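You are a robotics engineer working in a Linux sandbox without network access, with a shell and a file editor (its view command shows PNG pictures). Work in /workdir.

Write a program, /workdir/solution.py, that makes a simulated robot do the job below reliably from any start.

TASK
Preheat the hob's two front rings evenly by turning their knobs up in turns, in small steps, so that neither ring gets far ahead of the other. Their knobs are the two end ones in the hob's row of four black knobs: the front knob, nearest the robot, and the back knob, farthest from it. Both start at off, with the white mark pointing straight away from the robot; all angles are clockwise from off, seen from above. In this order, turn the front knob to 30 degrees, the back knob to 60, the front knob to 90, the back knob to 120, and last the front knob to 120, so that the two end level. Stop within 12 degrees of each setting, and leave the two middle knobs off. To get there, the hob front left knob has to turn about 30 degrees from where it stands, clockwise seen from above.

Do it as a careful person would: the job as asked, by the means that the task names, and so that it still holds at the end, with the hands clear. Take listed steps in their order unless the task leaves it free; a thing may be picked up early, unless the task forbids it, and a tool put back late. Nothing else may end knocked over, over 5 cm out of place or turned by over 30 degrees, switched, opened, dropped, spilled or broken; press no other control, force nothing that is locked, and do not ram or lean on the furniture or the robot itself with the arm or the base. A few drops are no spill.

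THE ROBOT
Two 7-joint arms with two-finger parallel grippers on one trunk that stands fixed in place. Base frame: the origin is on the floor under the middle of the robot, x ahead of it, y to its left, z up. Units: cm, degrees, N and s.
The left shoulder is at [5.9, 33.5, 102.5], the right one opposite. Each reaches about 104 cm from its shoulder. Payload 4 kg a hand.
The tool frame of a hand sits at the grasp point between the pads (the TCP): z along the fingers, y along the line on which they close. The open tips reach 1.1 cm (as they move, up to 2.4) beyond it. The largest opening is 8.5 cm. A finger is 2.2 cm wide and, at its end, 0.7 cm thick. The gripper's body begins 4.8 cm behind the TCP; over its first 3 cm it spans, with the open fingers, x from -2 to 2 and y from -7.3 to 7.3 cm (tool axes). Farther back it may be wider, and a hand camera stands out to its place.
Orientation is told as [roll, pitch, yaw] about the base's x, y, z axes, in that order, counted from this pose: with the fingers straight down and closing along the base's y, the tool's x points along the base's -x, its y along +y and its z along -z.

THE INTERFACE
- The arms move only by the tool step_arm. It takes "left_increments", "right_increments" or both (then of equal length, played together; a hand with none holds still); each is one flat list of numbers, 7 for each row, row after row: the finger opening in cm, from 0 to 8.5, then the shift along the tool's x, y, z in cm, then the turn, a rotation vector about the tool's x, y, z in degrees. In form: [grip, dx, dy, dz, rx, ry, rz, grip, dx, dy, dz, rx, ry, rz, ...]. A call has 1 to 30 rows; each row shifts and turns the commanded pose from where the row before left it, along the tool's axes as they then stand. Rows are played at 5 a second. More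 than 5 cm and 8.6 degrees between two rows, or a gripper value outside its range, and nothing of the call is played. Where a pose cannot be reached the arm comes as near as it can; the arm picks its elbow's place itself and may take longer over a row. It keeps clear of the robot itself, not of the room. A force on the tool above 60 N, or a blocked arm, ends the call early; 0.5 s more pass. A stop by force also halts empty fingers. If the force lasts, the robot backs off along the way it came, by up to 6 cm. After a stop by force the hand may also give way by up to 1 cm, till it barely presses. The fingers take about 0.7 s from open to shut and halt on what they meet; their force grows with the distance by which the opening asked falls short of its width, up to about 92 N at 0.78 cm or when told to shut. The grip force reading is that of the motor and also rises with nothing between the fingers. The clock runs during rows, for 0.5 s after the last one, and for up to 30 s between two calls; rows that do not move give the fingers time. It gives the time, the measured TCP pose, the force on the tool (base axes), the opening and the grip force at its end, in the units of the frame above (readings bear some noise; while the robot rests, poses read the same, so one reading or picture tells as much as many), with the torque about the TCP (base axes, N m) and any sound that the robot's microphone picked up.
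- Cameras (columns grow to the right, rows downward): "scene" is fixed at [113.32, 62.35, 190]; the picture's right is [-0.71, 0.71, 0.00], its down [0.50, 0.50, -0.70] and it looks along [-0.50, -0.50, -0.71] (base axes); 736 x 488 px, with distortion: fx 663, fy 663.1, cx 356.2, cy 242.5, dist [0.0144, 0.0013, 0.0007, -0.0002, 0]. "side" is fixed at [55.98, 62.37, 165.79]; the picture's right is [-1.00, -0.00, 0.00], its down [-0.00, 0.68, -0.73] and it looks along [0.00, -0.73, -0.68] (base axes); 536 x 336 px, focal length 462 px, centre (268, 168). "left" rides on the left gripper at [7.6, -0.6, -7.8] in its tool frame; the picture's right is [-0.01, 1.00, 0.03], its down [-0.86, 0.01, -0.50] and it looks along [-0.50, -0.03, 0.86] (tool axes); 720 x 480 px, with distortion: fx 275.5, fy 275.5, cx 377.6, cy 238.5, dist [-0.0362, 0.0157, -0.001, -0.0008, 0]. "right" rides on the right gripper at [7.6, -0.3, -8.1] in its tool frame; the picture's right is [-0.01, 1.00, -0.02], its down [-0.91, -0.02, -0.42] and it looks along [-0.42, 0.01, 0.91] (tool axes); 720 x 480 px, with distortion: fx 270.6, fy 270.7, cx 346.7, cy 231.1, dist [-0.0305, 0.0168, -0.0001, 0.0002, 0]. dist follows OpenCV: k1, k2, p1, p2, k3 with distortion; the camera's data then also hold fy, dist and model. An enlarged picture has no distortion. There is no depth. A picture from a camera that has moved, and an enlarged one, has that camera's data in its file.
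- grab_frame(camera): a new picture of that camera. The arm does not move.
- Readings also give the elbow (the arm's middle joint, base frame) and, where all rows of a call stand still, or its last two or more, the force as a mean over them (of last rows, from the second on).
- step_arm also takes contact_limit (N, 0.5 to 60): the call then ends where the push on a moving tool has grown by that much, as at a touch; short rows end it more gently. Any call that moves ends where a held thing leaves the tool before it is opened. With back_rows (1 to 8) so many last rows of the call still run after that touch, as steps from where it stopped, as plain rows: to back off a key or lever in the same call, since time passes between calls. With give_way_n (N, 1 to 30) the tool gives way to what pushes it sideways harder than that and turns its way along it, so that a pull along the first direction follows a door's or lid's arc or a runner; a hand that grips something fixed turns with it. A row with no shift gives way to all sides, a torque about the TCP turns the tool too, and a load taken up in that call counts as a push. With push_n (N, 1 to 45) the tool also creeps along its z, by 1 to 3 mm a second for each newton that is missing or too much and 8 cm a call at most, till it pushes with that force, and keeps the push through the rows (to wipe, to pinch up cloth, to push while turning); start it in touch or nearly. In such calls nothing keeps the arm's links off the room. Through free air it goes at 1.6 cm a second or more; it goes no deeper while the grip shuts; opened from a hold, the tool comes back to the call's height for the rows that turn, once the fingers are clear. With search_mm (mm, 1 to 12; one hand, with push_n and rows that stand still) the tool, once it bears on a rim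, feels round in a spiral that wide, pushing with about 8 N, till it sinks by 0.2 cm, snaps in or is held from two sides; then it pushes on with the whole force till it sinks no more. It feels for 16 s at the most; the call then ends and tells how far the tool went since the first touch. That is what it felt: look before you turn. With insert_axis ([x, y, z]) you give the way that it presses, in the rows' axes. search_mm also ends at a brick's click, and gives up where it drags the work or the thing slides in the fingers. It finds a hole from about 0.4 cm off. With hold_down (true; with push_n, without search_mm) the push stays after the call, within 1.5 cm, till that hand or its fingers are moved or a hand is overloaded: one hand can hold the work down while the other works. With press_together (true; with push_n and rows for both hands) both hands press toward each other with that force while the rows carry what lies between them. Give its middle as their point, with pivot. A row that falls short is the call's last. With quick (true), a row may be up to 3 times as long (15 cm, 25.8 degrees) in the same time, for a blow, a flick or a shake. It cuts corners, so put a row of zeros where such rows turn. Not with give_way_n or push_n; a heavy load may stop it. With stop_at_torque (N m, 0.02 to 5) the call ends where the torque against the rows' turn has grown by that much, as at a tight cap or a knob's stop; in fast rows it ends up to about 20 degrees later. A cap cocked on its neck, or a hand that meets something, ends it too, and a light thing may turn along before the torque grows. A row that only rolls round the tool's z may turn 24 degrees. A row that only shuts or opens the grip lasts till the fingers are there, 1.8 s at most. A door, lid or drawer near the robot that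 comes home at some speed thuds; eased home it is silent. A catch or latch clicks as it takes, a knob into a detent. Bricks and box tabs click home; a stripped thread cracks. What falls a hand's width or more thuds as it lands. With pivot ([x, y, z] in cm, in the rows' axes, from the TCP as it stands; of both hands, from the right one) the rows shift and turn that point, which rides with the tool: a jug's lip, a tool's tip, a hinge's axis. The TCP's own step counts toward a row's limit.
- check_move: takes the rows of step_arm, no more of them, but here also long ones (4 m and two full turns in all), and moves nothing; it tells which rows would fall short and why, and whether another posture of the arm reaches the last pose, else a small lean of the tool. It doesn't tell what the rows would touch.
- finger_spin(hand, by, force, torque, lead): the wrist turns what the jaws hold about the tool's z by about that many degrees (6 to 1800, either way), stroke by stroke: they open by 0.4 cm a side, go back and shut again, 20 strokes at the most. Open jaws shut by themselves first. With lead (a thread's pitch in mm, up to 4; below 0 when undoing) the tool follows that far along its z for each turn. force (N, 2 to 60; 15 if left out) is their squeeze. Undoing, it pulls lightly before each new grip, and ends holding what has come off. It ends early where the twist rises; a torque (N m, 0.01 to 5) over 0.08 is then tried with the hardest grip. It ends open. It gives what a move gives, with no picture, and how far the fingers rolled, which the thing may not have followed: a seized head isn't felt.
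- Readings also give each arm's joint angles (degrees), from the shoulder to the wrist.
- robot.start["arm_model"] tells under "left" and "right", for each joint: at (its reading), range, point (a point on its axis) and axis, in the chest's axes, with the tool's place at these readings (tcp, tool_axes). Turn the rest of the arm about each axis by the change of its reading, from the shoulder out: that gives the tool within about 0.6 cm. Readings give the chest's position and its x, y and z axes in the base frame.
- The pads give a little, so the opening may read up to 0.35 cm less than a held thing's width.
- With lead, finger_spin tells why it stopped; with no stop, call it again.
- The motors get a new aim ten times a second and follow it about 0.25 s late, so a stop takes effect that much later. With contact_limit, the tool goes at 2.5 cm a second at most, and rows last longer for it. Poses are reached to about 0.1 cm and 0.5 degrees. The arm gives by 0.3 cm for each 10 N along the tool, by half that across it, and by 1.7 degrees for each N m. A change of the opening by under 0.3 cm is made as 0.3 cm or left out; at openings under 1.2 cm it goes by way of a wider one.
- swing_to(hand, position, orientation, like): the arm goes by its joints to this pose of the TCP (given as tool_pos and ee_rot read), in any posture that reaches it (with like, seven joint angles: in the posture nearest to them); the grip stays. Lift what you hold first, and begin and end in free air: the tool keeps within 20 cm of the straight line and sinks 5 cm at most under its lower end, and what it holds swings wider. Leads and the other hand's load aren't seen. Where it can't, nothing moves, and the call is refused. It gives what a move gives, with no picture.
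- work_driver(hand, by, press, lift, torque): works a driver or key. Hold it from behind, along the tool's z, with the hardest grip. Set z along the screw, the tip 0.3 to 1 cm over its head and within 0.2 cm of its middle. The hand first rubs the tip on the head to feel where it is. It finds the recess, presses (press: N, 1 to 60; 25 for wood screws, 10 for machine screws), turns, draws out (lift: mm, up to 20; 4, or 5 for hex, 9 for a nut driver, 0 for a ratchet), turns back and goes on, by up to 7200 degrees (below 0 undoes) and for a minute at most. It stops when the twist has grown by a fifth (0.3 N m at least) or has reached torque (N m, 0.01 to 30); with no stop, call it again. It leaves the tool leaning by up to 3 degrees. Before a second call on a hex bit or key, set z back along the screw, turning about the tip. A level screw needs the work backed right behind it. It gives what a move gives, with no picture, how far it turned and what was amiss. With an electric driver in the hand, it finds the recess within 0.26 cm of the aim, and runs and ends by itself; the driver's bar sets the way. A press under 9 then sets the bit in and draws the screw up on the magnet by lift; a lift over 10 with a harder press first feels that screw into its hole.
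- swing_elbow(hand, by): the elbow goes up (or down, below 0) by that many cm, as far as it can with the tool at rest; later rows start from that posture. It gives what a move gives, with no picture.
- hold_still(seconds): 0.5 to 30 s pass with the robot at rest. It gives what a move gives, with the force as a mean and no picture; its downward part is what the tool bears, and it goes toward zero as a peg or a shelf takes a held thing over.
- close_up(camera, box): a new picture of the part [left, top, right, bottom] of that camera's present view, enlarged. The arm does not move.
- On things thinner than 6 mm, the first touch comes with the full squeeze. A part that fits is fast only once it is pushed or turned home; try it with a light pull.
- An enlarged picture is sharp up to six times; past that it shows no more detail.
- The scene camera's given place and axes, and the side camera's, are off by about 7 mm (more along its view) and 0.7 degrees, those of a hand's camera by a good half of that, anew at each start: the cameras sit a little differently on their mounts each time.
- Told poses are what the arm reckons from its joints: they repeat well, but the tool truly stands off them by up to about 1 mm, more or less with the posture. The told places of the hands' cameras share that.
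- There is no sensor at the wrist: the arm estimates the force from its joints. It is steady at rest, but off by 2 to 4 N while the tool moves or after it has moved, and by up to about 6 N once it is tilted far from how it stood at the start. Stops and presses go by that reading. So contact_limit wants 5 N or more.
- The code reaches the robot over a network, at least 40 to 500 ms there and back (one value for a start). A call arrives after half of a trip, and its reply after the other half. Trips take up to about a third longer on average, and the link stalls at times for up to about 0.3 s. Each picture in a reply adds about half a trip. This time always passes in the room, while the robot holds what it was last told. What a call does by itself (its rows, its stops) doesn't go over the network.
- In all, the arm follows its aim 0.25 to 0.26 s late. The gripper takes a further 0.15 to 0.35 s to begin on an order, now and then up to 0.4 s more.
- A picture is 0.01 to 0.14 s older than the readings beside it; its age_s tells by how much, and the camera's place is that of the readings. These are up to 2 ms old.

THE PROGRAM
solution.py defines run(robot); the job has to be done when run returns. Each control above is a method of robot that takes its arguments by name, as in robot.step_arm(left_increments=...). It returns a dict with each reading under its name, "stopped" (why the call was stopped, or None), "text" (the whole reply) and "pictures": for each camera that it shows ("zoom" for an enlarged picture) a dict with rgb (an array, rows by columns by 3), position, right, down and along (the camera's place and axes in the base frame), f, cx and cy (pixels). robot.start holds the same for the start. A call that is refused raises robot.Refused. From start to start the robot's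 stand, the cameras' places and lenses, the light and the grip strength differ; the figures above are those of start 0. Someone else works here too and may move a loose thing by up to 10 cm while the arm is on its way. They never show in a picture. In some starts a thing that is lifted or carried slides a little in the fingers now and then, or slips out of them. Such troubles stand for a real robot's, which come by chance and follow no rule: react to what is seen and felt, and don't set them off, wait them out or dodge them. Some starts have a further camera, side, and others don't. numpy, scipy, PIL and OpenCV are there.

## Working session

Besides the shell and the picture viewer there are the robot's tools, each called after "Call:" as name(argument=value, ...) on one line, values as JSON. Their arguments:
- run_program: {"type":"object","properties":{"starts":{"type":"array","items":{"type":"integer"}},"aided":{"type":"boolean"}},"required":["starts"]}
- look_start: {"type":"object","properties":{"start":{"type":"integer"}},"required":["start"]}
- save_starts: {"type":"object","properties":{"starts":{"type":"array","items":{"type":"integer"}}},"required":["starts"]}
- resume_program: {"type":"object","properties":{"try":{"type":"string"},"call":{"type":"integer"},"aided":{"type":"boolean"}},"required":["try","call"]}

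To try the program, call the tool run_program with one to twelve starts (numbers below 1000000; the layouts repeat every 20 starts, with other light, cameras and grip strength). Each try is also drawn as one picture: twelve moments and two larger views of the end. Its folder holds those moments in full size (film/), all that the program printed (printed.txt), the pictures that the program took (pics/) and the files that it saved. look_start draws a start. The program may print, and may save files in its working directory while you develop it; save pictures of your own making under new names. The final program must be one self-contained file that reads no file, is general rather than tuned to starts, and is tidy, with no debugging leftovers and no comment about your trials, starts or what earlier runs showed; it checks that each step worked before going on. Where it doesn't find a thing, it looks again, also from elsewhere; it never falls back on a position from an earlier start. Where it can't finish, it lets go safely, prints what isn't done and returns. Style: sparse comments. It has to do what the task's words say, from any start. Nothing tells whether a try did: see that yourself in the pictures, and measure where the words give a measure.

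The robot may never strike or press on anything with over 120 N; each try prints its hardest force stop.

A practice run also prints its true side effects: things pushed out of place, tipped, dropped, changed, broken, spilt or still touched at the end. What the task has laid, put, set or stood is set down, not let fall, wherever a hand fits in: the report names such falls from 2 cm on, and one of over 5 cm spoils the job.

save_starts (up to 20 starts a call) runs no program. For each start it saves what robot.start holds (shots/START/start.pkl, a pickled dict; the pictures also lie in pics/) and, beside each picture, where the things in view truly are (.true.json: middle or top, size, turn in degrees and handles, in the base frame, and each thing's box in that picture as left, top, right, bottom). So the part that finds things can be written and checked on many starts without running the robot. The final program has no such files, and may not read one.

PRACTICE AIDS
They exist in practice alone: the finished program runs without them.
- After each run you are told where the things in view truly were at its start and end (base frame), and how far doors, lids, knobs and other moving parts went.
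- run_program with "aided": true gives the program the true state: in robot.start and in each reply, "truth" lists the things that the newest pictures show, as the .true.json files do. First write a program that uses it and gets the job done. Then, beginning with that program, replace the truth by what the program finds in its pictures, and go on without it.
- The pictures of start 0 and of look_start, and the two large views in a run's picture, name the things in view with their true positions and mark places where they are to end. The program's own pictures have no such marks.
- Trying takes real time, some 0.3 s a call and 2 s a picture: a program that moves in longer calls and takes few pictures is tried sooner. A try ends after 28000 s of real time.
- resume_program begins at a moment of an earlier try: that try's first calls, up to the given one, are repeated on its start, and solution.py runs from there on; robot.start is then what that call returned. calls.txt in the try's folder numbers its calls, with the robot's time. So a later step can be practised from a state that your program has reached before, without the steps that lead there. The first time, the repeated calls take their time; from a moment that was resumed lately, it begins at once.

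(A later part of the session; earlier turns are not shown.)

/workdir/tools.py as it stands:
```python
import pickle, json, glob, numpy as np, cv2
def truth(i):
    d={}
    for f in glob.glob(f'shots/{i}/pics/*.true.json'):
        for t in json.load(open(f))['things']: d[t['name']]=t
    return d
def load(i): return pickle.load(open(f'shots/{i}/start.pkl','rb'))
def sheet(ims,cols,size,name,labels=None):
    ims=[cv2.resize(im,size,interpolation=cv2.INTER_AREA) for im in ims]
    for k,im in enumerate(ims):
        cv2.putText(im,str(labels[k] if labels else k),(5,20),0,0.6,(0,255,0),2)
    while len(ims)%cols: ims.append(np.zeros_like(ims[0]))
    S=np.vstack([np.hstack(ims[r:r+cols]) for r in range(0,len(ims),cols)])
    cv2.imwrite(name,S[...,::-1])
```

```bash
cd /workdir; cat > main.py <<'E'
"""Turn the hob's two end knobs up in turns, checking each setting by the knob's white mark."""
from itertools import combinations

import cv2
import numpy as np
from scipy.optimize import least_squares
from scipy.spatial.transform import Rotation

FRONT, BACK = 0, 3
NAMES = ("front", "second", "third", "back")
STEPS = ((FRONT, 30), (BACK, 60), (FRONT, 90), (BACK, 120), (FRONT, 120))
CLOSE_ENOUGH = 4.0
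TOLERANCE = 12.0

UP = np.array([0.0, 0.0, 1.0])
FINGERS_DOWN = np.diag([-1.0, 1.0, -1.0])
OPEN = 8.5
HOVER = 7.0
RADIUS_PER_SPACING = 0.145


class Trouble(Exception):
    pass


def turn_about(axis, degrees):
    return Rotation.from_rotvec(np.asarray(axis, float) * degrees, degrees=True).as_matrix()


def bearing(vector):
    return float(np.degrees(np.arctan2(vector[1], vector[0])))


def toward(degrees):
    return np.array([np.cos(np.radians(degrees)), np.sin(np.radians(degrees)), 0.0])


def wrap(degrees):
    return (degrees + 180.0) % 360.0 - 180.0


# Cameras

def camera_axes(cam):
    return np.column_stack([cam["right"], cam["down"], cam["along"]])


def lens(cam):
    matrix = np.array([[cam["f"], 0, cam["cx"]], [0, cam.get("fy", cam["f"]), cam["cy"]], [0, 0, 1]])
    return matrix, np.asarray(cam.get("dist", np.zeros(5)), float)


def project(cam, points):
    local = (np.reshape(points, (-1, 3)) - cam["position"]) @ camera_axes(cam)
    return cv2.projectPoints(local, np.zeros(3), np.zeros(3), *lens(cam))[0].reshape(-1, 2)


def ray(cam, pixel):
    x, y = cv2.undistortPoints(np.array([[pixel]], float), *lens(cam)).ravel()
    direction = camera_axes(cam) @ [x, y, 1.0]
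    return direction / np.linalg.norm(direction)


def brightness(cam):
    return np.asarray(cam["rgb"], np.float32).mean(axis=2)


def disc(size):
    return cv2.getStructuringElement(cv2.MORPH_ELLIPSE, (size, size))


# Finding the row of knobs

class Blobs:
    """The dark, compact spots of a picture, as rays with angular radii."""

    def __init__(self, cam):
        grey = cv2.GaussianBlur(brightness(cam), (0, 0), 1.0)
        edges = np.hypot(*np.gradient(np.log(grey + 8.0)))
        found = []
        for level in np.geomspace(10, 170, 28):
            mask = cv2.morphologyEx((grey < level).astype(np.uint8), cv2.MORPH_OPEN, disc(3))
            for outline in cv2.findContours(mask, cv2.RETR_LIST, cv2.CHAIN_APPROX_NONE)[0]:
                area = -cv2.contourArea(outline, oriented=True)
                if not 50 < area < 9000:
                    continue
                hull = cv2.moments(cv2.convexHull(outline))
                sides = cv2.minAreaRect(outline)[1]
                sharpness = np.percentile(edges[outline[:, 0, 1], outline[:, 0, 0]], 35)
                if area > 0.82 * hull["m00"] and max(sides) < 2.1 * min(sides) and sharpness > 0.035:
                    middle = np.array([hull["m10"], hull["m01"]]) / hull["m00"]
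                    found.append((sharpness, middle, np.sqrt(hull["m00"] / np.pi)))
        kept = []
        for _, middle, radius in sorted(found, key=lambda spot: -spot[0]):
            if len(kept) < 30 and all(np.linalg.norm(middle - m) > min(radius, r) for m, r in kept):
                kept.append((middle, radius))
        self.origin = np.asarray(cam["position"], float)
        self.rays = np.reshape([ray(cam, middle) for middle, _ in kept], (-1, 3))
        self.radii = np.array([r for _, r in kept]) / cam["f"] * (self.rays @ cam["along"]) ** 1.5

    def match(self, row):
        """For each knob of a row: by how many cm the best ray misses it, and which ray that is."""
        if not len(self.rays):
            return np.full(4, np.inf), np.zeros(4, int)
        offsets = row - self.origin
        depth = offsets @ self.rays.T
        miss = np.sqrt(np.maximum((offsets ** 2).sum(axis=1)[:, None] - depth ** 2, 0))
        size = depth * self.radii / (RADIUS_PER_SPACING * np.linalg.norm(row[1] - row[0]))
        miss[(size < 0.75) | (size > 1.7)] = np.inf
        return miss.min(axis=1), miss.argmin(axis=1)

    def rows(self):
        """Level, evenly spaced rows of four with three or more knobs in this picture."""
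        level = [r / -r[2] for r in self.rays if r[2] < -0.15]
        for a, b in combinations(level, 2):
            for first, last in ((0, 3), (0, 2), (1, 3)):
                step = (b - a) / (last - first)
                shape = (a + np.outer(np.arange(4) - first, step)) / np.linalg.norm(step)
                if np.sum(self.match(self.origin + 12.0 * shape)[0] < 0.9) >= 3:
                    for spacing in np.geomspace(8.0, 17.0, 76):
                        yield self.origin + spacing * shape


def find_row(views):
    """The middles of the four knobs from front to back, or None unless the views agree on them."""
    def support(row):
        return sum(np.exp(-0.5 * (view.match(row)[0] / 2.0) ** 2).sum() for view in views)

    def build(q):
        return q[:3] + np.outer(np.arange(4), [q[3], q[4], 0.0])

    def misses(q):
        offsets = build(q)[knobs] - origins
        doubt = 0.3 + 0.012 * np.linalg.norm(offsets, axis=1, keepdims=True)
        return (np.cross(offsets, rays) / doubt).ravel()

    rows = [row for view in views for row in view.rows()
            if 60 < row[0, 2] < 130 and row[:, 0].min() > 10 and np.hypot(*row.T[:2]).max() < 140]
    if not rows:
        return None
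    row = max(rows, key=support)
    sightings = [(knob, view.origin, view.rays[index]) for view in views
                 for knob, (miss, index) in enumerate(zip(*view.match(row))) if miss < 3.8]
    knobs, origins, rays = map(np.array, zip(*sightings))
    seen = np.bincount(knobs, minlength=4)
    if seen.min() < 1 or seen.sum() < 6:
        return None
    row = build(least_squares(misses, np.r_[row[0], (row[1] - row[0])[:2]], loss="soft_l1").x)
    return row if np.hypot(*row[0, :2]) < np.hypot(*row[3, :2]) else row[::-1]


# Reading one knob

def read_knob(cam, guess, radius):
    """From an enlarged picture: the middle and radius of a knob's top, taken to lie at the height
    of guess, and the bearing of its mark. None if no such knob shows."""
    scale, half = 40.0, 200
    corner = guess - np.array([half, half, 0]) / scale
    plane = np.column_stack([[1 / scale, 0, 0], [0, 1 / scale, 0], corner - cam["position"]])
    top = cv2.warpPerspective(cv2.GaussianBlur(brightness(cam), (0, 0), 1.0),
                              lens(cam)[0] @ camera_axes(cam).T @ plane, (2 * half + 1, 2 * half + 1),
                              flags=cv2.INTER_LINEAR | cv2.WARP_INVERSE_MAP, borderMode=cv2.BORDER_REPLICATE)
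    top = np.log(top + 8.0)
    plain = cv2.morphologyEx(top, cv2.MORPH_OPEN, disc(19))
    slope_y, slope_x = np.gradient(cv2.GaussianBlur(plain, (0, 0), 1.2))
    norm = np.hypot(slope_x, slope_y) + 0.05
    slope_x, slope_y = slope_x / norm, slope_y / norm

    # Only the half of the rim that lies away from the camera stands out against the hob.
    arc = np.radians(bearing(guess - cam["position"]) + np.linspace(-100, 100, 400))
    circles = []
    for r in range(int(0.75 * radius * scale), int(1.3 * radius * scale)):
        cells = tuple(np.round(r + r * f(arc)).astype(int) for f in (np.sin, np.cos))
        score = 0
        for slope, outward in ((slope_x, np.cos(arc)), (slope_y, np.sin(arc))):
            kernel = np.zeros((2 * r + 1, 2 * r + 1), np.float32)
            np.add.at(kernel, cells, outward / len(arc))
            score = score + cv2.filter2D(slope, -1, kernel, borderType=cv2.BORDER_CONSTANT)
        _, best, _, (x, y) = cv2.minMaxLoc(score)
        circles.append((best, x, y, r))
    rim, x, y, r = max(circles)

    angles = np.radians(np.arange(360))
    spoke = np.linspace(0.45, 0.85, 15) * r
    spokes = cv2.remap(top - plain, np.float32(x + np.outer(np.cos(angles), spoke)),
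                       np.float32(y + np.outer(np.sin(angles), spoke)), cv2.INTER_LINEAR)
    white = np.percentile(spokes, 25, axis=1)
    peak = int(white.argmax())
    offsets = wrap(np.arange(360) - peak)
    near = np.abs(offsets) < 25
    #DBG print('   read rim %.2f white %.2f other %.2f r %.2f off %.2f %.2f' % (rim, white[peak], white[~near].max(), r / scale, (x - half) / scale, (y - half) / scale))
    if rim < 0.25 or white[peak] < 0.25 or white[~near].max() > 0.6 * white[peak]:
        return None
    mark = peak + np.average(offsets, weights=near * np.maximum(white - 0.5 * white[peak], 0))
    return corner + np.array([x, y, 0]) / scale, r / scale, mark


class Hob:
    """The knobs' tops, fitted to the hand's close-ups together with the error of its camera's mount."""

    def __init__(self, row):
        self.radius = RADIUS_PER_SPACING * np.linalg.norm(row[1] - row[0])
        self.tops = row + 0.8 * self.radius * UP
        self.prior = np.r_[self.tops[FRONT], self.tops[BACK], self.radius, np.zeros(6)]
        self.fitted = self.prior
        self.sightings = []

    def setting(self, mark):
        return wrap(bearing(self.tops[BACK] - self.tops[FRONT]) - mark - 90.0) + 90.0

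    @staticmethod
    def misfit(q, sighting):
        knob, origin, axes, direction, angular_radius = sighting
        top = q[:3] if knob == FRONT else q[3:6]
        local = turn_about(q[10:], 1.0) @ ((top - origin) @ axes - q[7:10])
        distance = np.linalg.norm(local)
        return np.r_[local - distance * direction, distance * angular_radius - q[6]]

    def add(self, knob, cam, middle, radius):
        """Take a close-up into the fit; False if it disagrees with the others."""
        def residuals(q):
            doubt = np.r_[[2.0] * 6, 0.5, [0.35] * 3, [0.4] * 3]
            return np.concatenate([(q - self.prior) / doubt, [(q[2] - q[5]) / 0.08]]
                                  + [self.misfit(q, s) / 0.06 for s in sightings])

        offset, axes = middle - cam["position"], camera_axes(cam)
        distance = np.linalg.norm(offset)
        sightings = self.sightings + [(knob, cam["position"], axes, offset @ axes / distance, radius / distance)]
        q = least_squares(residuals, self.fitted, loss="soft_l1", f_scale=2.0).x
        #DBG print('   fit', np.round(q, 2).tolist(), np.round([np.linalg.norm(self.misfit(q, s)) for s in sightings], 2).tolist())
        if np.linalg.norm(self.misfit(q, sightings[-1])) > 0.4:
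            return False
        self.sightings, self.fitted = sightings, q
        self.tops, self.radius = np.linspace(q[:3], q[3:6], 4), q[6]
        return True


# Moving

class Arm:
    def __init__(self, robot, hand):
        self.robot, self.hand, self.reply = robot, hand, robot.start
        model = robot.start["arm_model"][hand]
        joints = np.array(model["point"])
        self.shoulder = np.array(robot.start["chest position"]) + [*joints[0, :2], joints[1, 2]]
        self.span = np.linalg.norm(joints[3] - joints[1]) + np.linalg.norm(joints[5] - joints[3])
        self.hand_length = np.linalg.norm(model["tcp"] - joints[5])
        self.roll_sign = np.sign(model["axis"][6][2])
        self.side = 1.0 if hand == "left" else -1.0
        position, axes = self.pose()
        self.cam = robot.start["pictures"][hand]
        self.mount = (self.cam["position"] - position) @ axes, axes.T @ camera_axes(self.cam)

    def read(self, name):
        return np.asarray(self.reply[f"{self.hand}_{name}"], float)

    def pose(self):
        turn = Rotation.from_euler("xyz", self.read("ee_rot"), degrees=True)
        return self.read("tool_pos"), turn.as_matrix() @ FINGERS_DOWN

    def camera(self):
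        position, axes = self.pose()
        right, down, along = (axes @ self.mount[1]).T
        return dict(self.cam, position=position + axes @ self.mount[0], right=right, down=down, along=along)

    def slack(self, position, axes):
        """By how many cm the arm is short of fully stretched at this pose."""
        return self.span - np.linalg.norm(position - self.hand_length * axes[:, 2] - self.shoulder)

    def pointing_at(self, point, distance, axes):
        """A pose that far from the point, leant toward the shoulder as far as the reach demands."""
        hinge = toward(bearing(point - self.shoulder) - 90.0)
        for lean in range(0, 36, 3):
            leant = turn_about(hinge, lean) @ axes
            if self.slack(point - distance * leant[:, 2], leant) > 3.5:
                break
        return point - distance * leant[:, 2], leant

    def play(self, rows, **limits):
        for first in range(0, len(rows), 30):
            call = {f"{self.hand}_increments": np.ravel(rows[first:first + 30]).astype(float).tolist()}
            self.reply = self.robot.step_arm(**call, **limits)
            if self.reply["stopped"]:
                return False
        return True

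    def grip(self, opening):
        return self.play([[opening, 0, 0, 0, 0, 0, 0]] * 3)

    def move(self, poses, opening=OPEN, step=3.0, turn=7.0, **limits):
        """Go through the poses in straight lines; True if the hand arrives."""
        position, axes = self.pose()
        rows = []
        for goal, goal_axes in poses:
            spin = Rotation.from_matrix(axes.T @ goal_axes).as_rotvec(degrees=True)
            count = int(max(np.linalg.norm(goal - position) / step, np.linalg.norm(spin) / turn)) + 1
            for _ in range(count):
                rows.append([opening, *((goal - position) @ axes / count), *(spin / count)])
                axes = axes @ turn_about(spin, 1.0 / count)
            position = goal
        if not self.play(rows, **limits):
            return False
        reached, reached_axes = self.pose()
        twist = np.degrees(Rotation.from_matrix(axes.T @ reached_axes).magnitude())
        return np.linalg.norm(reached - position) < 0.8 and twist < 4.0

    def travel(self, *poses):
        """Move through free air, where nothing should stop the hand."""
        if not self.move(poses) and (self.reply["stopped"] or not self.move(poses[-1:])):
            raise Trouble(f"the {self.hand} hand did not get there: {self.reply['stopped'] or 'out of reach'}")

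    def let_go(self):
        self.grip(OPEN)
        position, axes = self.pose()
        self.move([above((position, axes))], contact_limit=20)


def attitude(heading, tilt):
    """Fingers tilted from straight down toward the heading, with the camera on the upper side."""
    return turn_about(UP, heading + 180.0) @ turn_about([0, 1, 0], tilt) @ FINGERS_DOWN


def grasp(hob, knob, heading, tilt):
    """The pads on the knob's axis, their lowest corner one radius under its top."""
    sin, cos = np.sin(np.radians(tilt)), np.cos(np.radians(tilt))
    offset = (2.3 * cos + 1.1 * sin - hob.radius) * UP - 1.2 * sin * toward(heading)
    return hob.tops[knob] + offset, attitude(heading, tilt)


def above(pose):
    position, axes = pose
    return position - 6.0 * axes[:, 2] * [1, 1, 0] + HOVER * UP, axes


def clearance(hob, pose):
    """The gap between the housing on the hand's lower side and the middle knobs or the rings."""
    position, axes = pose
    housing = position + np.array([[-5.8, y, z] for y in (-1.8, 0, 1.8) for z in (-8, -10, -12)]) @ axes.T
    offsets = housing[:, None] - hob.tops[1:3]
    gaps = np.maximum(offsets[..., 2], np.hypot(offsets[..., 0], offsets[..., 1]) - 1.1 * hob.radius)
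    return min(gaps.min(), offsets[..., 2].min() + 1.2 * hob.radius)


def plan_stroke(arm, hob, knob, angle):
    """Poses that turn the knob clockwise by the angle, or by the largest part of it that is in reach."""
    outward = bearing(hob.tops[knob] - arm.shoulder)
    for parts in (1, 2, 3, 4, 6):
        sweep = np.linspace(0.5, -0.5, int(abs(angle) / parts / 4.0) + 2) * angle / parts
        options = []
        for tilt in range(0, 66, 2):
            for aside in range(-30, 31, 6):
                ends = [grasp(hob, knob, outward + aside + a, tilt) for a in sweep[[0, -1]]]
                slack = min(arm.slack(*pose) for end in ends for pose in (end, above(end)))
                if slack > 1.5:
                    options.append((tilt + 0.3 * abs(aside) + 6.0 * max(0.0, 5.0 - slack), tilt, aside))
        for _, tilt, aside in sorted(options):
            poses = [grasp(hob, knob, outward + aside + a, tilt) for a in sweep]
            if all(clearance(hob, pose) > 1.0 for pose in poses):
                #DBG print('   plan parts', parts, 'tilt', tilt, 'aside', aside, 'slack %.1f' % min(arm.slack(*p) for p in poses))
                return poses
    raise Trouble(f"the {NAMES[knob]} knob is out of reach")


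# The job

class Job:
    def __init__(self, robot):
        self.robot = robot
        self.arms = [Arm(robot, "left"), Arm(robot, "right")]
        self.views = [Blobs(cam) for cam in robot.start["pictures"].values()]
        self.arm = self.hob = None

    def add_view(self, camera):
        view = Blobs(self.robot.grab_frame(camera=camera)["pictures"][camera])
        self.views = [v for v in self.views if np.linalg.norm(v.origin - view.origin) > 2.0] + [view]

    def search(self):
        row = find_row(self.views)
        for ahead, apart, rise, pitch in ((-4, 5, 6, 0), (4, -5, 3, 15), (-6, 8, 0, 10)):
            if row is not None:
                break
            for arm in self.arms:
                position, axes = arm.pose()
                arm.travel((position + [ahead, apart * arm.side, rise], turn_about([0, -1, 0], pitch) @ axes))
            for camera in self.robot.start["pictures"]:
                self.add_view(camera)
            row = find_row(self.views)
        if row is None:
            raise Trouble("the row of knobs was not found")
        return row

    def choose_arm(self, row):
        """Work with the arm nearer to the back knob and swing the other one aside."""
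        self.arm, idle = sorted(self.arms, key=lambda arm: np.linalg.norm(row[BACK] - arm.shoulder))
        away = toward(bearing(row[BACK] - row[FRONT]) + 90.0 * idle.side)
        path = [idle.pose()]
        swing = turn_about(UP, 4.0 * idle.side)
        while (path[-1][0] - row[FRONT]) @ away < 29.0 and len(path) < 18:
            position, axes = path[-1]
            path.append((idle.shoulder + swing @ (position - idle.shoulder), swing @ axes))
        idle.travel(*path)

    def close_up(self, name, cam, knob):
        """An enlarged picture of a knob and what it shows."""
        top = self.hob.tops[knob]
        pixels = project(cam, [top + 4.5 * toward(a) for a in range(0, 360, 45)])
        size = cam["rgb"].shape[1::-1]
        low, high = np.clip(pixels.min(axis=0), 0, size), np.clip(pixels.max(axis=0), 0, size)
        if min(high - low) < 16:
            return None, None
        zoom = self.robot.close_up(camera=name, box=[int(v) for v in (*low, *high)])["pictures"]["zoom"]
        return zoom, read_knob(zoom, top, self.hob.radius)

    def glance(self, knob):
        """The knob's setting as the hand sees it from where it is, or None."""
        zoom, found = self.close_up(self.arm.hand, self.arm.camera(), knob)
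        if found and self.hob.add(knob, zoom, *found[:2]):
            return self.hob.setting(found[2])
        return None

    def look(self, knob):
        """The knob's setting, seen from other places if need be."""
        setting = self.glance(knob)
        for angle, back in ((1, 2.0), (40, 4.0), (-40, 4.0)):
            if setting is not None:
                break
            position, axes = above(plan_stroke(self.arm, self.hob, knob, angle)[0])
            self.arm.travel((position - back * toward(bearing(position - self.arm.shoulder)) + 2.0 * UP, axes))
            setting = self.glance(knob)
        if setting is None:
            raise Trouble(f"the {NAMES[knob]} knob's mark was not seen")
        return setting

    def survey(self, row):
        """Turn the hand's camera to the far side, viewing the front knob from all round on the way."""
        arm = self.arm
        outward = bearing(row[FRONT] - arm.shoulder)
        yaw = bearing(-arm.pose()[1][:, 0])
        unwound = yaw - arm.roll_sign * arm.read("joint angles")[6]
        last_yaw = unwound + wrap(outward + 180.0 - unwound)
        level = [turn_about(UP, a) @ FINGERS_DOWN for a in np.linspace(yaw, last_yaw, 3)]

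        arm.travel(arm.pointing_at(row[FRONT] - 4.0 * toward(outward), 15.0, level[0]))
        self.add_view(arm.hand)
        closer = find_row(self.views)
        self.hob = Hob(row if closer is None else closer)
        self.glance(FRONT)
        for axes in level:
            arm.travel(arm.pointing_at(self.hob.tops[FRONT], 8.0, axes))
            self.glance(FRONT)
        for aside, tilt in ((0, 35), (30, 30), (-30, 30), (-40, 0), (40, 0)):
            arm.travel(arm.pointing_at(self.hob.tops[FRONT], 9.0, attitude(outward + aside, tilt)))
            if self.glance(FRONT) is not None and len(self.hob.sightings) >= 4:
                return
        raise Trouble("the front knob could not be measured")

    def stroke(self, poses, squeeze):
        """Take the knob, carry it through the poses, let go and rise. False if anything was amiss."""
        arm, width = self.arm, 2.0 * self.hob.radius
        loose, tight = min(width + 3.0, OPEN), width - squeeze
        worked = (arm.move(poses[:1], loose, step=1.0, contact_limit=15)
                  and arm.grip(tight)
                  and abs(arm.read("gripper_width") - width) < 0.7
                  and arm.move(poses[1:], tight, contact_limit=35, stop_at_torque=1.2))
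        arm.grip(loose)
        if arm.read("gripper_width") < width + 1.0 and not arm.grip(OPEN):
            raise Trouble("the fingers did not open")
        arm.travel(above(arm.pose()))
        return worked

    def set_knob(self, knob, setting, target):
        squeeze, mishaps = 0.4, 0
        for _ in range(10):
            self.arm.travel(above(plan_stroke(self.arm, self.hob, knob, target - setting)[0]))
            before = self.look(knob)
            poses = plan_stroke(self.arm, self.hob, knob, target - before)
            self.arm.travel(above(poses[0]))
            worked = self.stroke(poses, squeeze)
            setting = self.look(knob)
            if abs(target - setting) <= CLOSE_ENOUGH:
                break
            planned = wrap(bearing(poses[0][1][:, 1]) - bearing(poses[-1][1][:, 1]))
            if not worked or abs(setting - before - planned) > CLOSE_ENOUGH:
                squeeze, mishaps = 0.7, mishaps + 1
            if mishaps > 3:
                break
        if abs(target - setting) > TOLERANCE - 3.0:
            raise Trouble(f"the {NAMES[knob]} knob stays at {setting:.0f} degrees")
        return setting

    def withdraw(self):
        top = self.hob.tops[FRONT]
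        outward = bearing(top - self.arm.shoulder)
        self.arm.travel(self.arm.pointing_at(top - 6.0 * toward(outward), 17.0, attitude(outward, 0)))

    def check_middle_knobs(self):
        for knob in (1, 2):
            found = self.close_up("scene", self.robot.start["pictures"]["scene"], knob)[1]
            if found is None:
                print(f"the {NAMES[knob]} knob could not be checked")
            elif abs(self.hob.setting(found[2])) > TOLERANCE:
                print(f"the {NAMES[knob]} knob is not at off")
            #DBG print('   middle', found and self.hob.setting(found[2]))


def run(robot):
    job = Job(robot)
    remaining = list(STEPS)
    settings = {FRONT: 0.0, BACK: 0.0}
    try:
        row = job.search()
        job.choose_arm(row)
        job.survey(row)
        for knob, target in STEPS:
            settings[knob] = job.set_knob(knob, settings[knob], target)
            print(f"{NAMES[knob]} knob set to {target}: its mark reads {settings[knob]:.1f} degrees")
            remaining.pop(0)
        job.withdraw()
        job.check_middle_knobs()
    except (Trouble, robot.Refused) as trouble:
        print(f"stopped: {trouble}")
        for knob, target in remaining:
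            print(f"not done: {NAMES[knob]} knob to {target} degrees")
        try:
            if job.arm:
                job.arm.let_go()
        except robot.Refused as refusal:
            print(f"the hand could not be withdrawn: {refusal}")
E
cat > mk.py <<'E'
import sys,re
s=open('main.py').read()
if sys.argv[1]=='final':
    s=''.join(l for l in s.splitlines(True) if '#DBG' not in l)
else:
    s=s.replace('#DBG ','')+'''

_run=run
class Spy:
    def __init__(s,r): s._r=r
    def __getattr__(s,n):
        a=getattr(s._r,n)
        if n!='step_arm': return a
        def f(**k):
            r=a(**k); h='left' if 'left_increments' in k else 'right'
            print(' ',h[0],len(k[h+'_increments'])//7,r['time_s'],r['stopped'] or '',*[r[h+'_'+x] for x in ('tool_pos','ee_rot','force','wrist_torque','gripper_width','finger_force','joint angles','elbow')],[l for l in r['text'].splitlines() if 'sound' in l or 'hear' in l] or '')
            return r
        return f
def run(robot):
    HOOK
    _run(Spy(robot))
'''.replace('HOOK',open(sys.argv[2]).read().replace('\n','\n    ') if len(sys.argv)>2 else 'pass')
open('solution.py','w').write(s)
E
python3 mk.py dbg
cat > t1.py <<'E'
from tools import *
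from solution import *
import time
res={}
t0=time.time()
for i in range(100):
    s=load(i);t=truth(i)
    F=np.array(t['hob front left knob']['centre']);B=np.array(t['hob front right knob']['centre'])
    V={c:Blobs(p) for c,p in s['pictures'].items()}
    T=np.linspace(F,B,4)
    for use in (('scene','side','left','right'),('scene','left','right'),('left','right')):
        row=find_row([V[c] for c in use])
        e=np.nan if row is None else np.linalg.norm(row-T,axis=1)[[0,3]].max()
        res.setdefault(use,[]).append(e)
        if (not e<2.5 and len(use)>2) or e>2.5: print(i,len(use),e,{c:(len(v.rays),np.round(v.match(T)[0],1).tolist()) for c,v in V.items()})
for u,e in res.items(): print(u,np.isnan(e).sum(),np.nanpercentile(e,[50,90,100]))
print(time.time()-t0)
E
python3 t1.py
python3 -c "
from tools import *
from solution import *
L=pickle.load(open('runs/002_start14/log.pkl','rb'))
hob=Hob(np.linspace([56.9,-2.2,92],[90.9,0,92],4))
for t,k in [('f0',0),('f90',0),('f180',0),('fafter',0),('b0',3),('b1',3)]:
    z=L[t][0]['pictures']['zoom'];f=read_knob(z,hob.tops[k],hob.radius);hob.add(k,z,*f[:2]);print(t,hob.setting(f[2]))
"
```

```text
61 2 7.931326411866337 {'scene': (18, [2.1, 2.1, 2.0, 2.0]), 'right': (16, [0.4, 0.4, 0.4, 0.4]), 'left': (13, [0.8, 10.9, 13.0, 21.9]), 'side': (13, [0.5, 0.5, 0.5, 0.6])}
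88 3 2.519806502676751 {'scene': (16, [1.2, 1.3, 1.3, 1.4]), 'right': (18, [1.1, 7.2, 1.2, 1.1]), 'left': (9, [0.9, 9.6, 19.1, 28.7]), 'side': (9, [1.3, 1.3, 1.2, 1.1])}
('scene', 'side', 'left', 'right') 0 [0.68164897 1.17485921 1.74993215]
('scene', 'left', 'right') 0 [0.82251827 1.51344463 2.5198065 ]
('left', 'right') 68 [0.94735734 1.47517535 7.93132641]
35.81387758255005
   read rim 0.82 white 1.38 other 0.04 r 1.50 off -1.38 -0.47
   fit [55.77, -2.67, 92.95, 90.9, -0.0, 92.95, 1.54, 0.01, 0.04, -0.01, 0.02, -0.01, 0.0] [0.0]
f0 -0.8880647089264073
   read rim 0.85 white 1.42 other 0.04 r 1.52 off 0.28 0.28
   fit [56.03, -2.7, 92.59, 90.9, -0.0, 92.59, 1.57, -0.01, 0.09, -0.01, 0.03, 0.0, 0.0] [0.01, 0.01]
f90 4.329417527243137
   read rim 0.68 white 1.81 other 0.06 r 1.48 off 0.05 0.00
   fit [56.0, -2.69, 92.66, 90.9, -0.0, 92.66, 1.54, -0.01, 0.1, -0.01, 0.04, 0.01, 0.0] [0.04, 0.03, 0.07]
f180 -5.136318937189387
   read rim 0.63 white 1.81 other 0.05 r 1.48 off 0.15 -0.03
   fit [56.01, -2.68, 92.74, 90.9, 0.0, 92.74, 1.51, -0.01, 0.14, 0.01, 0.06, -0.01, -0.0] [0.05, 0.04, 0.06, 0.05]
fafter 27.114437795929405
   read rim 0.76 white 1.59 other 0.08 r 1.57 off -0.82 0.62
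   fit [56.01, -2.68, 92.76, 89.91, 0.57, 92.77, 1.53, -0.01, 0.15, 0.0, 0.06, -0.01, -0.0] [0.04, 0.03, 0.07, 0.06, 0.04]
b0 -1.8325021831333572
   read rim 0.68 white 1.50 other 0.05 r 1.48 off 0.33 0.12
   fit [56.01, -2.68, 92.23, 90.26, 0.72, 92.22, 1.57, 0.01, -0.08, -0.12, -0.06, 0.0, -0.01] [0.05, 0.04, 0.07, 0.06, 0.06, 0.04]
b1 0.4137785735580479
```

```bash
cd /workdir; python3 -c "
from tools import *
from solution import *
L=pickle.load(open('runs/002_start14/log.pkl','rb'))
T=np.linspace([56.1,-2.7,92.7],[90.2,0.6,92.7],4);ims=[]
for t,k in [('f0',0),('f90',0),('f180',0),('fafter',0),('b0',3),('b1',3)]:
    z=L[t][0]['pictures']['zoom'];m,r,a=read_knob(z,T[k],1.65)
    sc=100;corner=T[k]-[2.5,2.5,0]
    plane = np.column_stack([[1 / sc, 0, 0], [0, 1 / sc, 0], corner - z['position']])
    im=cv2.warpPerspective(z['rgb'],lens(z)[0]@camera_axes(z).T@plane,(500,500),flags=cv2.INTER_LINEAR | cv2.WARP_INVERSE_MAP)
    im=(255*(im/255.)**0.6).astype(np.uint8)
    c=((m-corner)*sc)[:2].astype(int);cv2.circle(im,tuple(c.tolist()),int(r*sc),(0,255,0),1);cv2.circle(im,tuple(c.tolist()),2,(0,255,0),1);cv2.circle(im,(250,250),2,(255,0,0),1);ims.append(im)
sheet(ims,3,(500,500),'v/z.png')
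" >/dev/null
```

```text
(no output)
```

View /workdir/v/z.png

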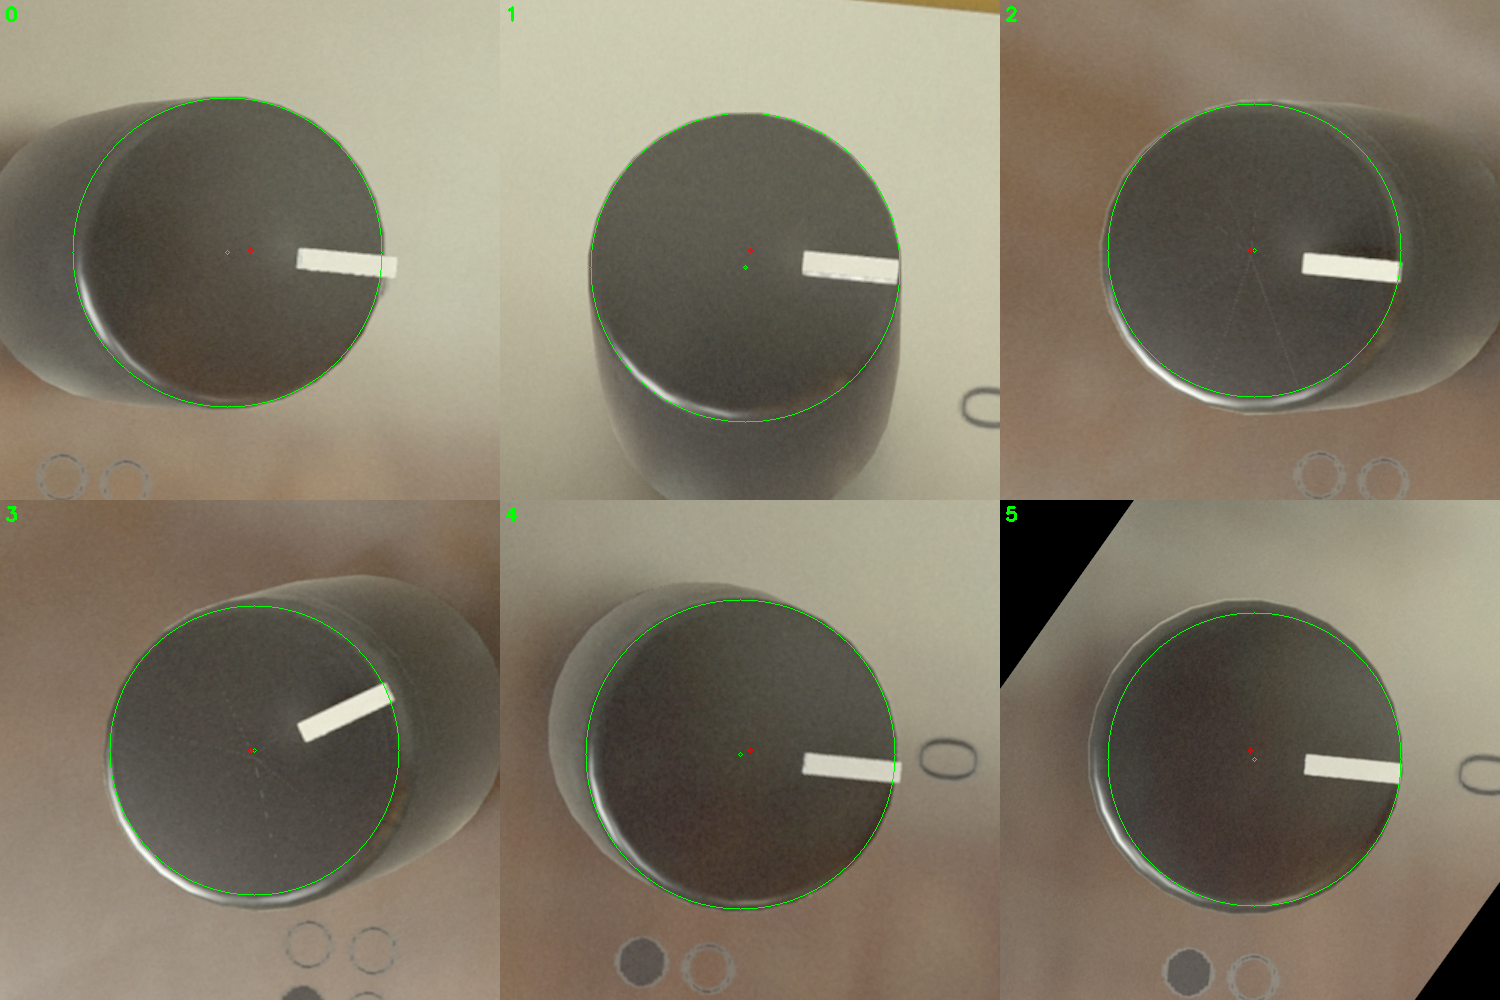

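```bash
cd /workdir; python3 - <<'E'
s=open('main.py').read()
a=s.index('# Reading one knob'); b=s.index('# Moving')
new='''# Reading one knob

Reading = namedtuple("Reading", "middle radius mark_start mark_bearing")


def find_rim(image, radius, away):
    """The circle that best fits the far half of a dark disc's edge: (quality, x, y, radius)."""
    slope_y, slope_x = np.gradient(cv2.GaussianBlur(np.log(image), (0, 0), 1.2))
    norm = np.hypot(slope_x, slope_y) + 0.05
    slope_x, slope_y = slope_x / norm, slope_y / norm
    arc = np.radians(away + np.linspace(-100, 100, 400))
    circles = []
    for r in range(int(0.75 * radius), int(1.3 * radius)):
        cells = tuple(np.round(r + r * f(arc)).astype(int) for f in (np.sin, np.cos))
        score = 0
        for slope, outward in ((slope_x, np.cos(arc)), (slope_y, np.sin(arc))):
            kernel = np.zeros((2 * r + 1, 2 * r + 1), np.float32)
            np.add.at(kernel, cells, outward / len(arc))
            score = score + cv2.filter2D(slope, -1, kernel, borderType=cv2.BORDER_CONSTANT)
        _, quality, _, (x, y) = cv2.minMaxLoc(score)
        circles.append((quality, x, y, r))
    return max(circles)


def find_mark(image, plain, middle, radius):
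    """The inner end and the bearing of the one bright spoke in a circle, or None."""
    def sample(picture, points):
        return cv2.remap(picture, np.float32(middle + points), None, cv2.INTER_LINEAR)

    spoke = np.linspace(0.5, 0.8, 20) * radius
    directions = np.array([toward(a)[:2] for a in range(360)])
    white = np.percentile(sample(np.log(image / plain), directions[:, None] * spoke[:, None]), 25, axis=1)
    peak = int(white.argmax())
    rival = white[np.abs(wrap(np.arange(360) - peak)) > 25].max()
    #DBG print('   white %.2f rival %.2f' % (white[peak], rival), end='')
    if white[peak] < 0.2 or rival > 0.6 * white[peak]:
        return None

    along, across = directions[peak], directions[(peak + 90) % 360]
    sideways = np.linspace(-0.25, 0.25, 41) * radius
    strip = sample(image - plain, spoke[:, None, None] * along + sideways[:, None] * across)
    weights = np.maximum(strip - 0.4 * strip.max(axis=1, keepdims=True), 1e-6)
    slope, shift = np.polyfit(spoke, weights @ sideways / weights.sum(axis=1), 1)
    inward = np.linspace(0.6, 0.0, 120)[:, None] * radius
    line = inward * along + (shift + slope * inward) * across
    dark = sample(image - plain, line[None])[0] < 0.5 * np.median(strip.max(axis=1))
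    #DBG print(' slope %.2f' % slope)
    if abs(slope) > 0.3 or dark[0] or not dark.any():
        return None
    return middle + line[dark.argmax()], peak + np.degrees(np.arctan(slope))


def read_knob(cam, guess, radius):
    """What an enlarged picture shows of a knob's top, taken to lie at the height of guess, or None."""
    scale, half = 40.0, 200
    corner = guess - np.array([half, half, 0]) / scale
    plane = np.column_stack([[1 / scale, 0, 0], [0, 1 / scale, 0], corner - cam["position"]])
    image = cv2.warpPerspective(cv2.GaussianBlur(brightness(cam), (0, 0), 1.0) + 8.0,
                                lens(cam)[0] @ camera_axes(cam).T @ plane, (2 * half + 1, 2 * half + 1),
                                flags=cv2.INTER_LINEAR | cv2.WARP_INVERSE_MAP, borderMode=cv2.BORDER_REPLICATE)
    plain = cv2.morphologyEx(image, cv2.MORPH_OPEN, disc(19))
    quality, x, y, r = find_rim(plain, radius * scale, bearing(guess - cam["position"]))
    #DBG print('   read rim %.2f r %.2f off %.2f %.2f' % (quality, r / scale, (x - half) / scale, (y - half) / scale), end='')
    mark = find_mark(image, plain, np.array([x, y]), r) if quality > 0.25 else None
    if mark is None:
        return None
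    return Reading(corner + np.r_[x, y, 0] / scale, r / scale, corner + np.r_[mark[0], 0] / scale, mark[1])


class Hob:
    """The knobs' tops, fitted to the hand's close-ups together with the error of its camera's mount.

    Unknowns: front top (3), back top (3), radius, the mark's inner radius, mount shift (3), mount turn (3).
    """

    def __init__(self, row):
        self.radius = RADIUS_PER_SPACING * np.linalg.norm(row[1] - row[0])
        self.tops = row + 0.9 * self.radius * UP
        self.prior = np.r_[self.tops[FRONT], self.tops[BACK], self.radius, self.radius / 3.0, np.zeros(6)]
        self.doubt = np.r_[[2.0] * 6, 0.5, 0.2, [0.35] * 3, [0.4] * 3]
        self.fitted = self.prior
        self.sightings = []

    def setting(self, reading):
        """Degrees clockwise from off, where the mark points along the row."""
        return wrap(bearing(self.tops[BACK] - self.tops[FRONT]) - reading.mark_bearing - 90.0) + 90.0

    @staticmethod
    def misfit(q, knob, origin, axes, reading):
        """Misses in cm; the rounded, shiny rim lies lower than the mark and counts for less."""
        def miss(point, seen):
            local = turn_about(q[11:], 1.0) @ ((point - origin) @ axes - q[8:11])
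            stretch = np.linalg.norm(local) / np.linalg.norm(seen - origin)
            return local - stretch * (seen - origin) @ axes, stretch

        top = q[:3] if knob == FRONT else q[3:6]
        mark, _ = miss(top + q[7] * toward(reading.mark_bearing), reading.mark_start)
        rim, stretch = miss(top - 0.1 * q[6] * UP, reading.middle)
        return np.r_[mark, 0.25 * rim, 0.25 * (stretch * reading.radius - q[6])]

    def add(self, knob, cam, reading):
        """Take a close-up into the fit; False if it disagrees with the others."""
        def residuals(q):
            return np.concatenate([(q - self.prior) / self.doubt, [(q[2] - q[5]) / 0.08]]
                                  + [self.misfit(q, *sighting) / 0.04 for sighting in sightings])

        sightings = self.sightings + [(knob, cam["position"], camera_axes(cam), reading)]
        q = least_squares(residuals, self.fitted, loss="soft_l1", f_scale=2.0).x
        #DBG print('   fit', np.round(q, 2).tolist(), 'worst %.2f last %.2f' % (max(np.linalg.norm(self.misfit(q, *s)) for s in sightings), np.linalg.norm(self.misfit(q, *sightings[-1]))), 'setting %.1f' % self.setting(reading))
        if np.linalg.norm(self.misfit(q, *sightings[-1])) > 0.35:
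            return False
        self.sightings, self.fitted = sightings, q
        self.tops, self.radius = np.linspace(q[:3], q[3:6], 4), q[6]
        return True


'''
s=s[:a]+new+s[b:]
s=s.replace('from itertools','from collections import namedtuple\nfrom itertools')
s=s.replace('RADIUS_PER_SPACING = 0.145','RADIUS_PER_SPACING = 0.14')
s=s.replace('''        zoom, found = self.close_up(self.arm.hand, self.arm.camera(), knob)
        if found and self.hob.add(knob, zoom, *found[:2]):
            return self.hob.setting(found[2])''','''        zoom, reading = self.close_up(self.arm.hand, self.arm.camera(), knob)
        if reading and self.hob.add(knob, zoom, reading):
            return self.hob.setting(reading)''')
s=s.replace('''            found = self.close_up("scene", self.robot.start["pictures"]["scene"], knob)[1]
            if found is None:''','''            _, reading = self.close_up("scene", self.robot.start["pictures"]["scene"], knob)
            if reading is None:''').replace('self.hob.setting(found[2])','self.hob.setting(reading)').replace("'   middle', found and","'   middle', reading and")
open('main.py','w').write(s)
E
python3 mk.py dbg; python3 -c "
from tools import *
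from solution import *
L=pickle.load(open('runs/002_start14/log.pkl','rb'))
hob=Hob(np.linspace([56.9,-2.2,92],[90.9,0,92],4))
for t,k in [('f0',0),('f90',0),('f180',0),('fafter',0),('b0',3),('b1',3)]:
    z=L[t][0]['pictures']['zoom'];f=read_knob(z,hob.tops[k],hob.radius);hob.add(k,z,f);print(t,5.53-f.mark_bearing)
import numpy as np
for h in ('left','right'): print(sorted(round(load(i)[h+'_joint angles'][6]) for i in range(20)))
"
```

```text
   read rim 0.83 r 1.48 off -1.40 -0.47   white 1.39 rival 0.05 slope 0.01
   fit [55.8, -2.65, 93.15, 90.9, 0.0, 93.15, 1.53, 0.56, 0.01, 0.04, -0.0, 0.01, -0.01, 0.0] worst 0.01 last 0.01 setting -1.6
f0 0.20718725627185464
   read rim 0.85 r 1.50 off 0.25 0.38   white 1.42 rival 0.04 slope 0.12
   fit [56.04, -2.68, 92.82, 90.9, 0.0, 92.82, 1.56, 0.57, -0.0, 0.08, -0.01, 0.03, 0.0, 0.0] worst 0.01 last 0.01 setting -1.7
f90 -360.4461248374833
   read rim 0.67 r 1.45 off 0.15 0.00   white 1.82 rival 0.08 slope -0.01
   fit [56.03, -2.66, 92.89, 90.9, 0.0, 92.89, 1.52, 0.57, 0.01, 0.1, -0.01, 0.05, -0.0, 0.0] worst 0.02 last 0.02 setting -1.1
f180 0.06658877136060504
   read rim 0.63 r 1.43 off 0.20 -0.07   white 1.81 rival 0.05 slope -0.12
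   fit [56.06, -2.65, 92.95, 90.9, -0.0, 92.95, 1.5, 0.54, 0.01, 0.12, 0.01, 0.07, -0.02, -0.01] worst 0.03 last 0.03 setting 30.0
fafter -328.86772652035853
   read rim 0.76 r 1.55 off -0.88 0.60   white 1.60 rival 0.09 slope -0.01
   fit [56.06, -2.65, 92.93, 90.0, 0.58, 92.93, 1.51, 0.55, 0.01, 0.11, 0.01, 0.07, -0.02, -0.01] worst 0.03 last 0.02 setting -1.1
b0 0.11475821479431225
   read rim 0.71 r 1.45 off 0.23 0.12   white 1.52 rival 0.04 slope 0.03
   fit [56.06, -2.65, 92.66, 90.19, 0.66, 92.66, 1.53, 0.56, 0.02, -0.0, -0.05, 0.0, -0.01, -0.02] worst 0.03 last 0.02 setting -0.1
b1 -0.016238209433845796
[124, 130, 135, 137, 141, 142, 143, 143, 145, 145, 146, 146, 146, 146, 146, 146, 146, 150, 151, 158]
[-165, -162, -149, 133, 136, 138, 140, 142, 142, 143, 143, 144, 145, 149, 150, 151, 151, 155, 158, 159]
```

```bash
cd /workdir; python3 - <<'E'
s=open('main.py').read()
old=s[s.index('        yaw = bearing(-arm.pose()'):s.index('\n        arm.travel(arm.pointing_at(row[FRONT] - 4.0')]
new='''        unwound = bearing(-arm.pose()[1][:, 0]) - arm.roll_sign * arm.read("joint angles")[6]
        wound = np.clip(arm.roll_sign * arm.read("joint angles")[6], -150.0, 150.0)
        level = [attitude(outward + part * wound, 0) for part in (1.0, 0.5, 0.0)]
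'''
new=new.split('\n',1)[1]
s=s.replace(old,new)
open('main.py','w').write(s)
E
python3 mk.py dbg; sed -n '/def survey/,/def stroke/p' main.py
```

```text
    def survey(self, row):
        """Turn the hand's camera to the far side, viewing the front knob from all round on the way."""
        arm = self.arm
        outward = bearing(row[FRONT] - arm.shoulder)
        wound = np.clip(arm.roll_sign * arm.read("joint angles")[6], -150.0, 150.0)
        level = [attitude(outward + part * wound, 0) for part in (1.0, 0.5, 0.0)]

        arm.travel(arm.pointing_at(row[FRONT] - 4.0 * toward(outward), 15.0, level[0]))
        self.add_view(arm.hand)
        closer = find_row(self.views)
        self.hob = Hob(row if closer is None else closer)
        self.glance(FRONT)
        for axes in level:
            arm.travel(arm.pointing_at(self.hob.tops[FRONT], 8.0, axes))
            self.glance(FRONT)
        for aside, tilt in ((0, 35), (30, 30), (-30, 30), (-40, 0), (40, 0)):
            arm.travel(arm.pointing_at(self.hob.tops[FRONT], 9.0, attitude(outward + aside, tilt)))
            if self.glance(FRONT) is not None and len(self.hob.sightings) >= 4:
                return
        raise Trouble("the front knob could not be measured")

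    def stroke(self, poses, squeeze):
```

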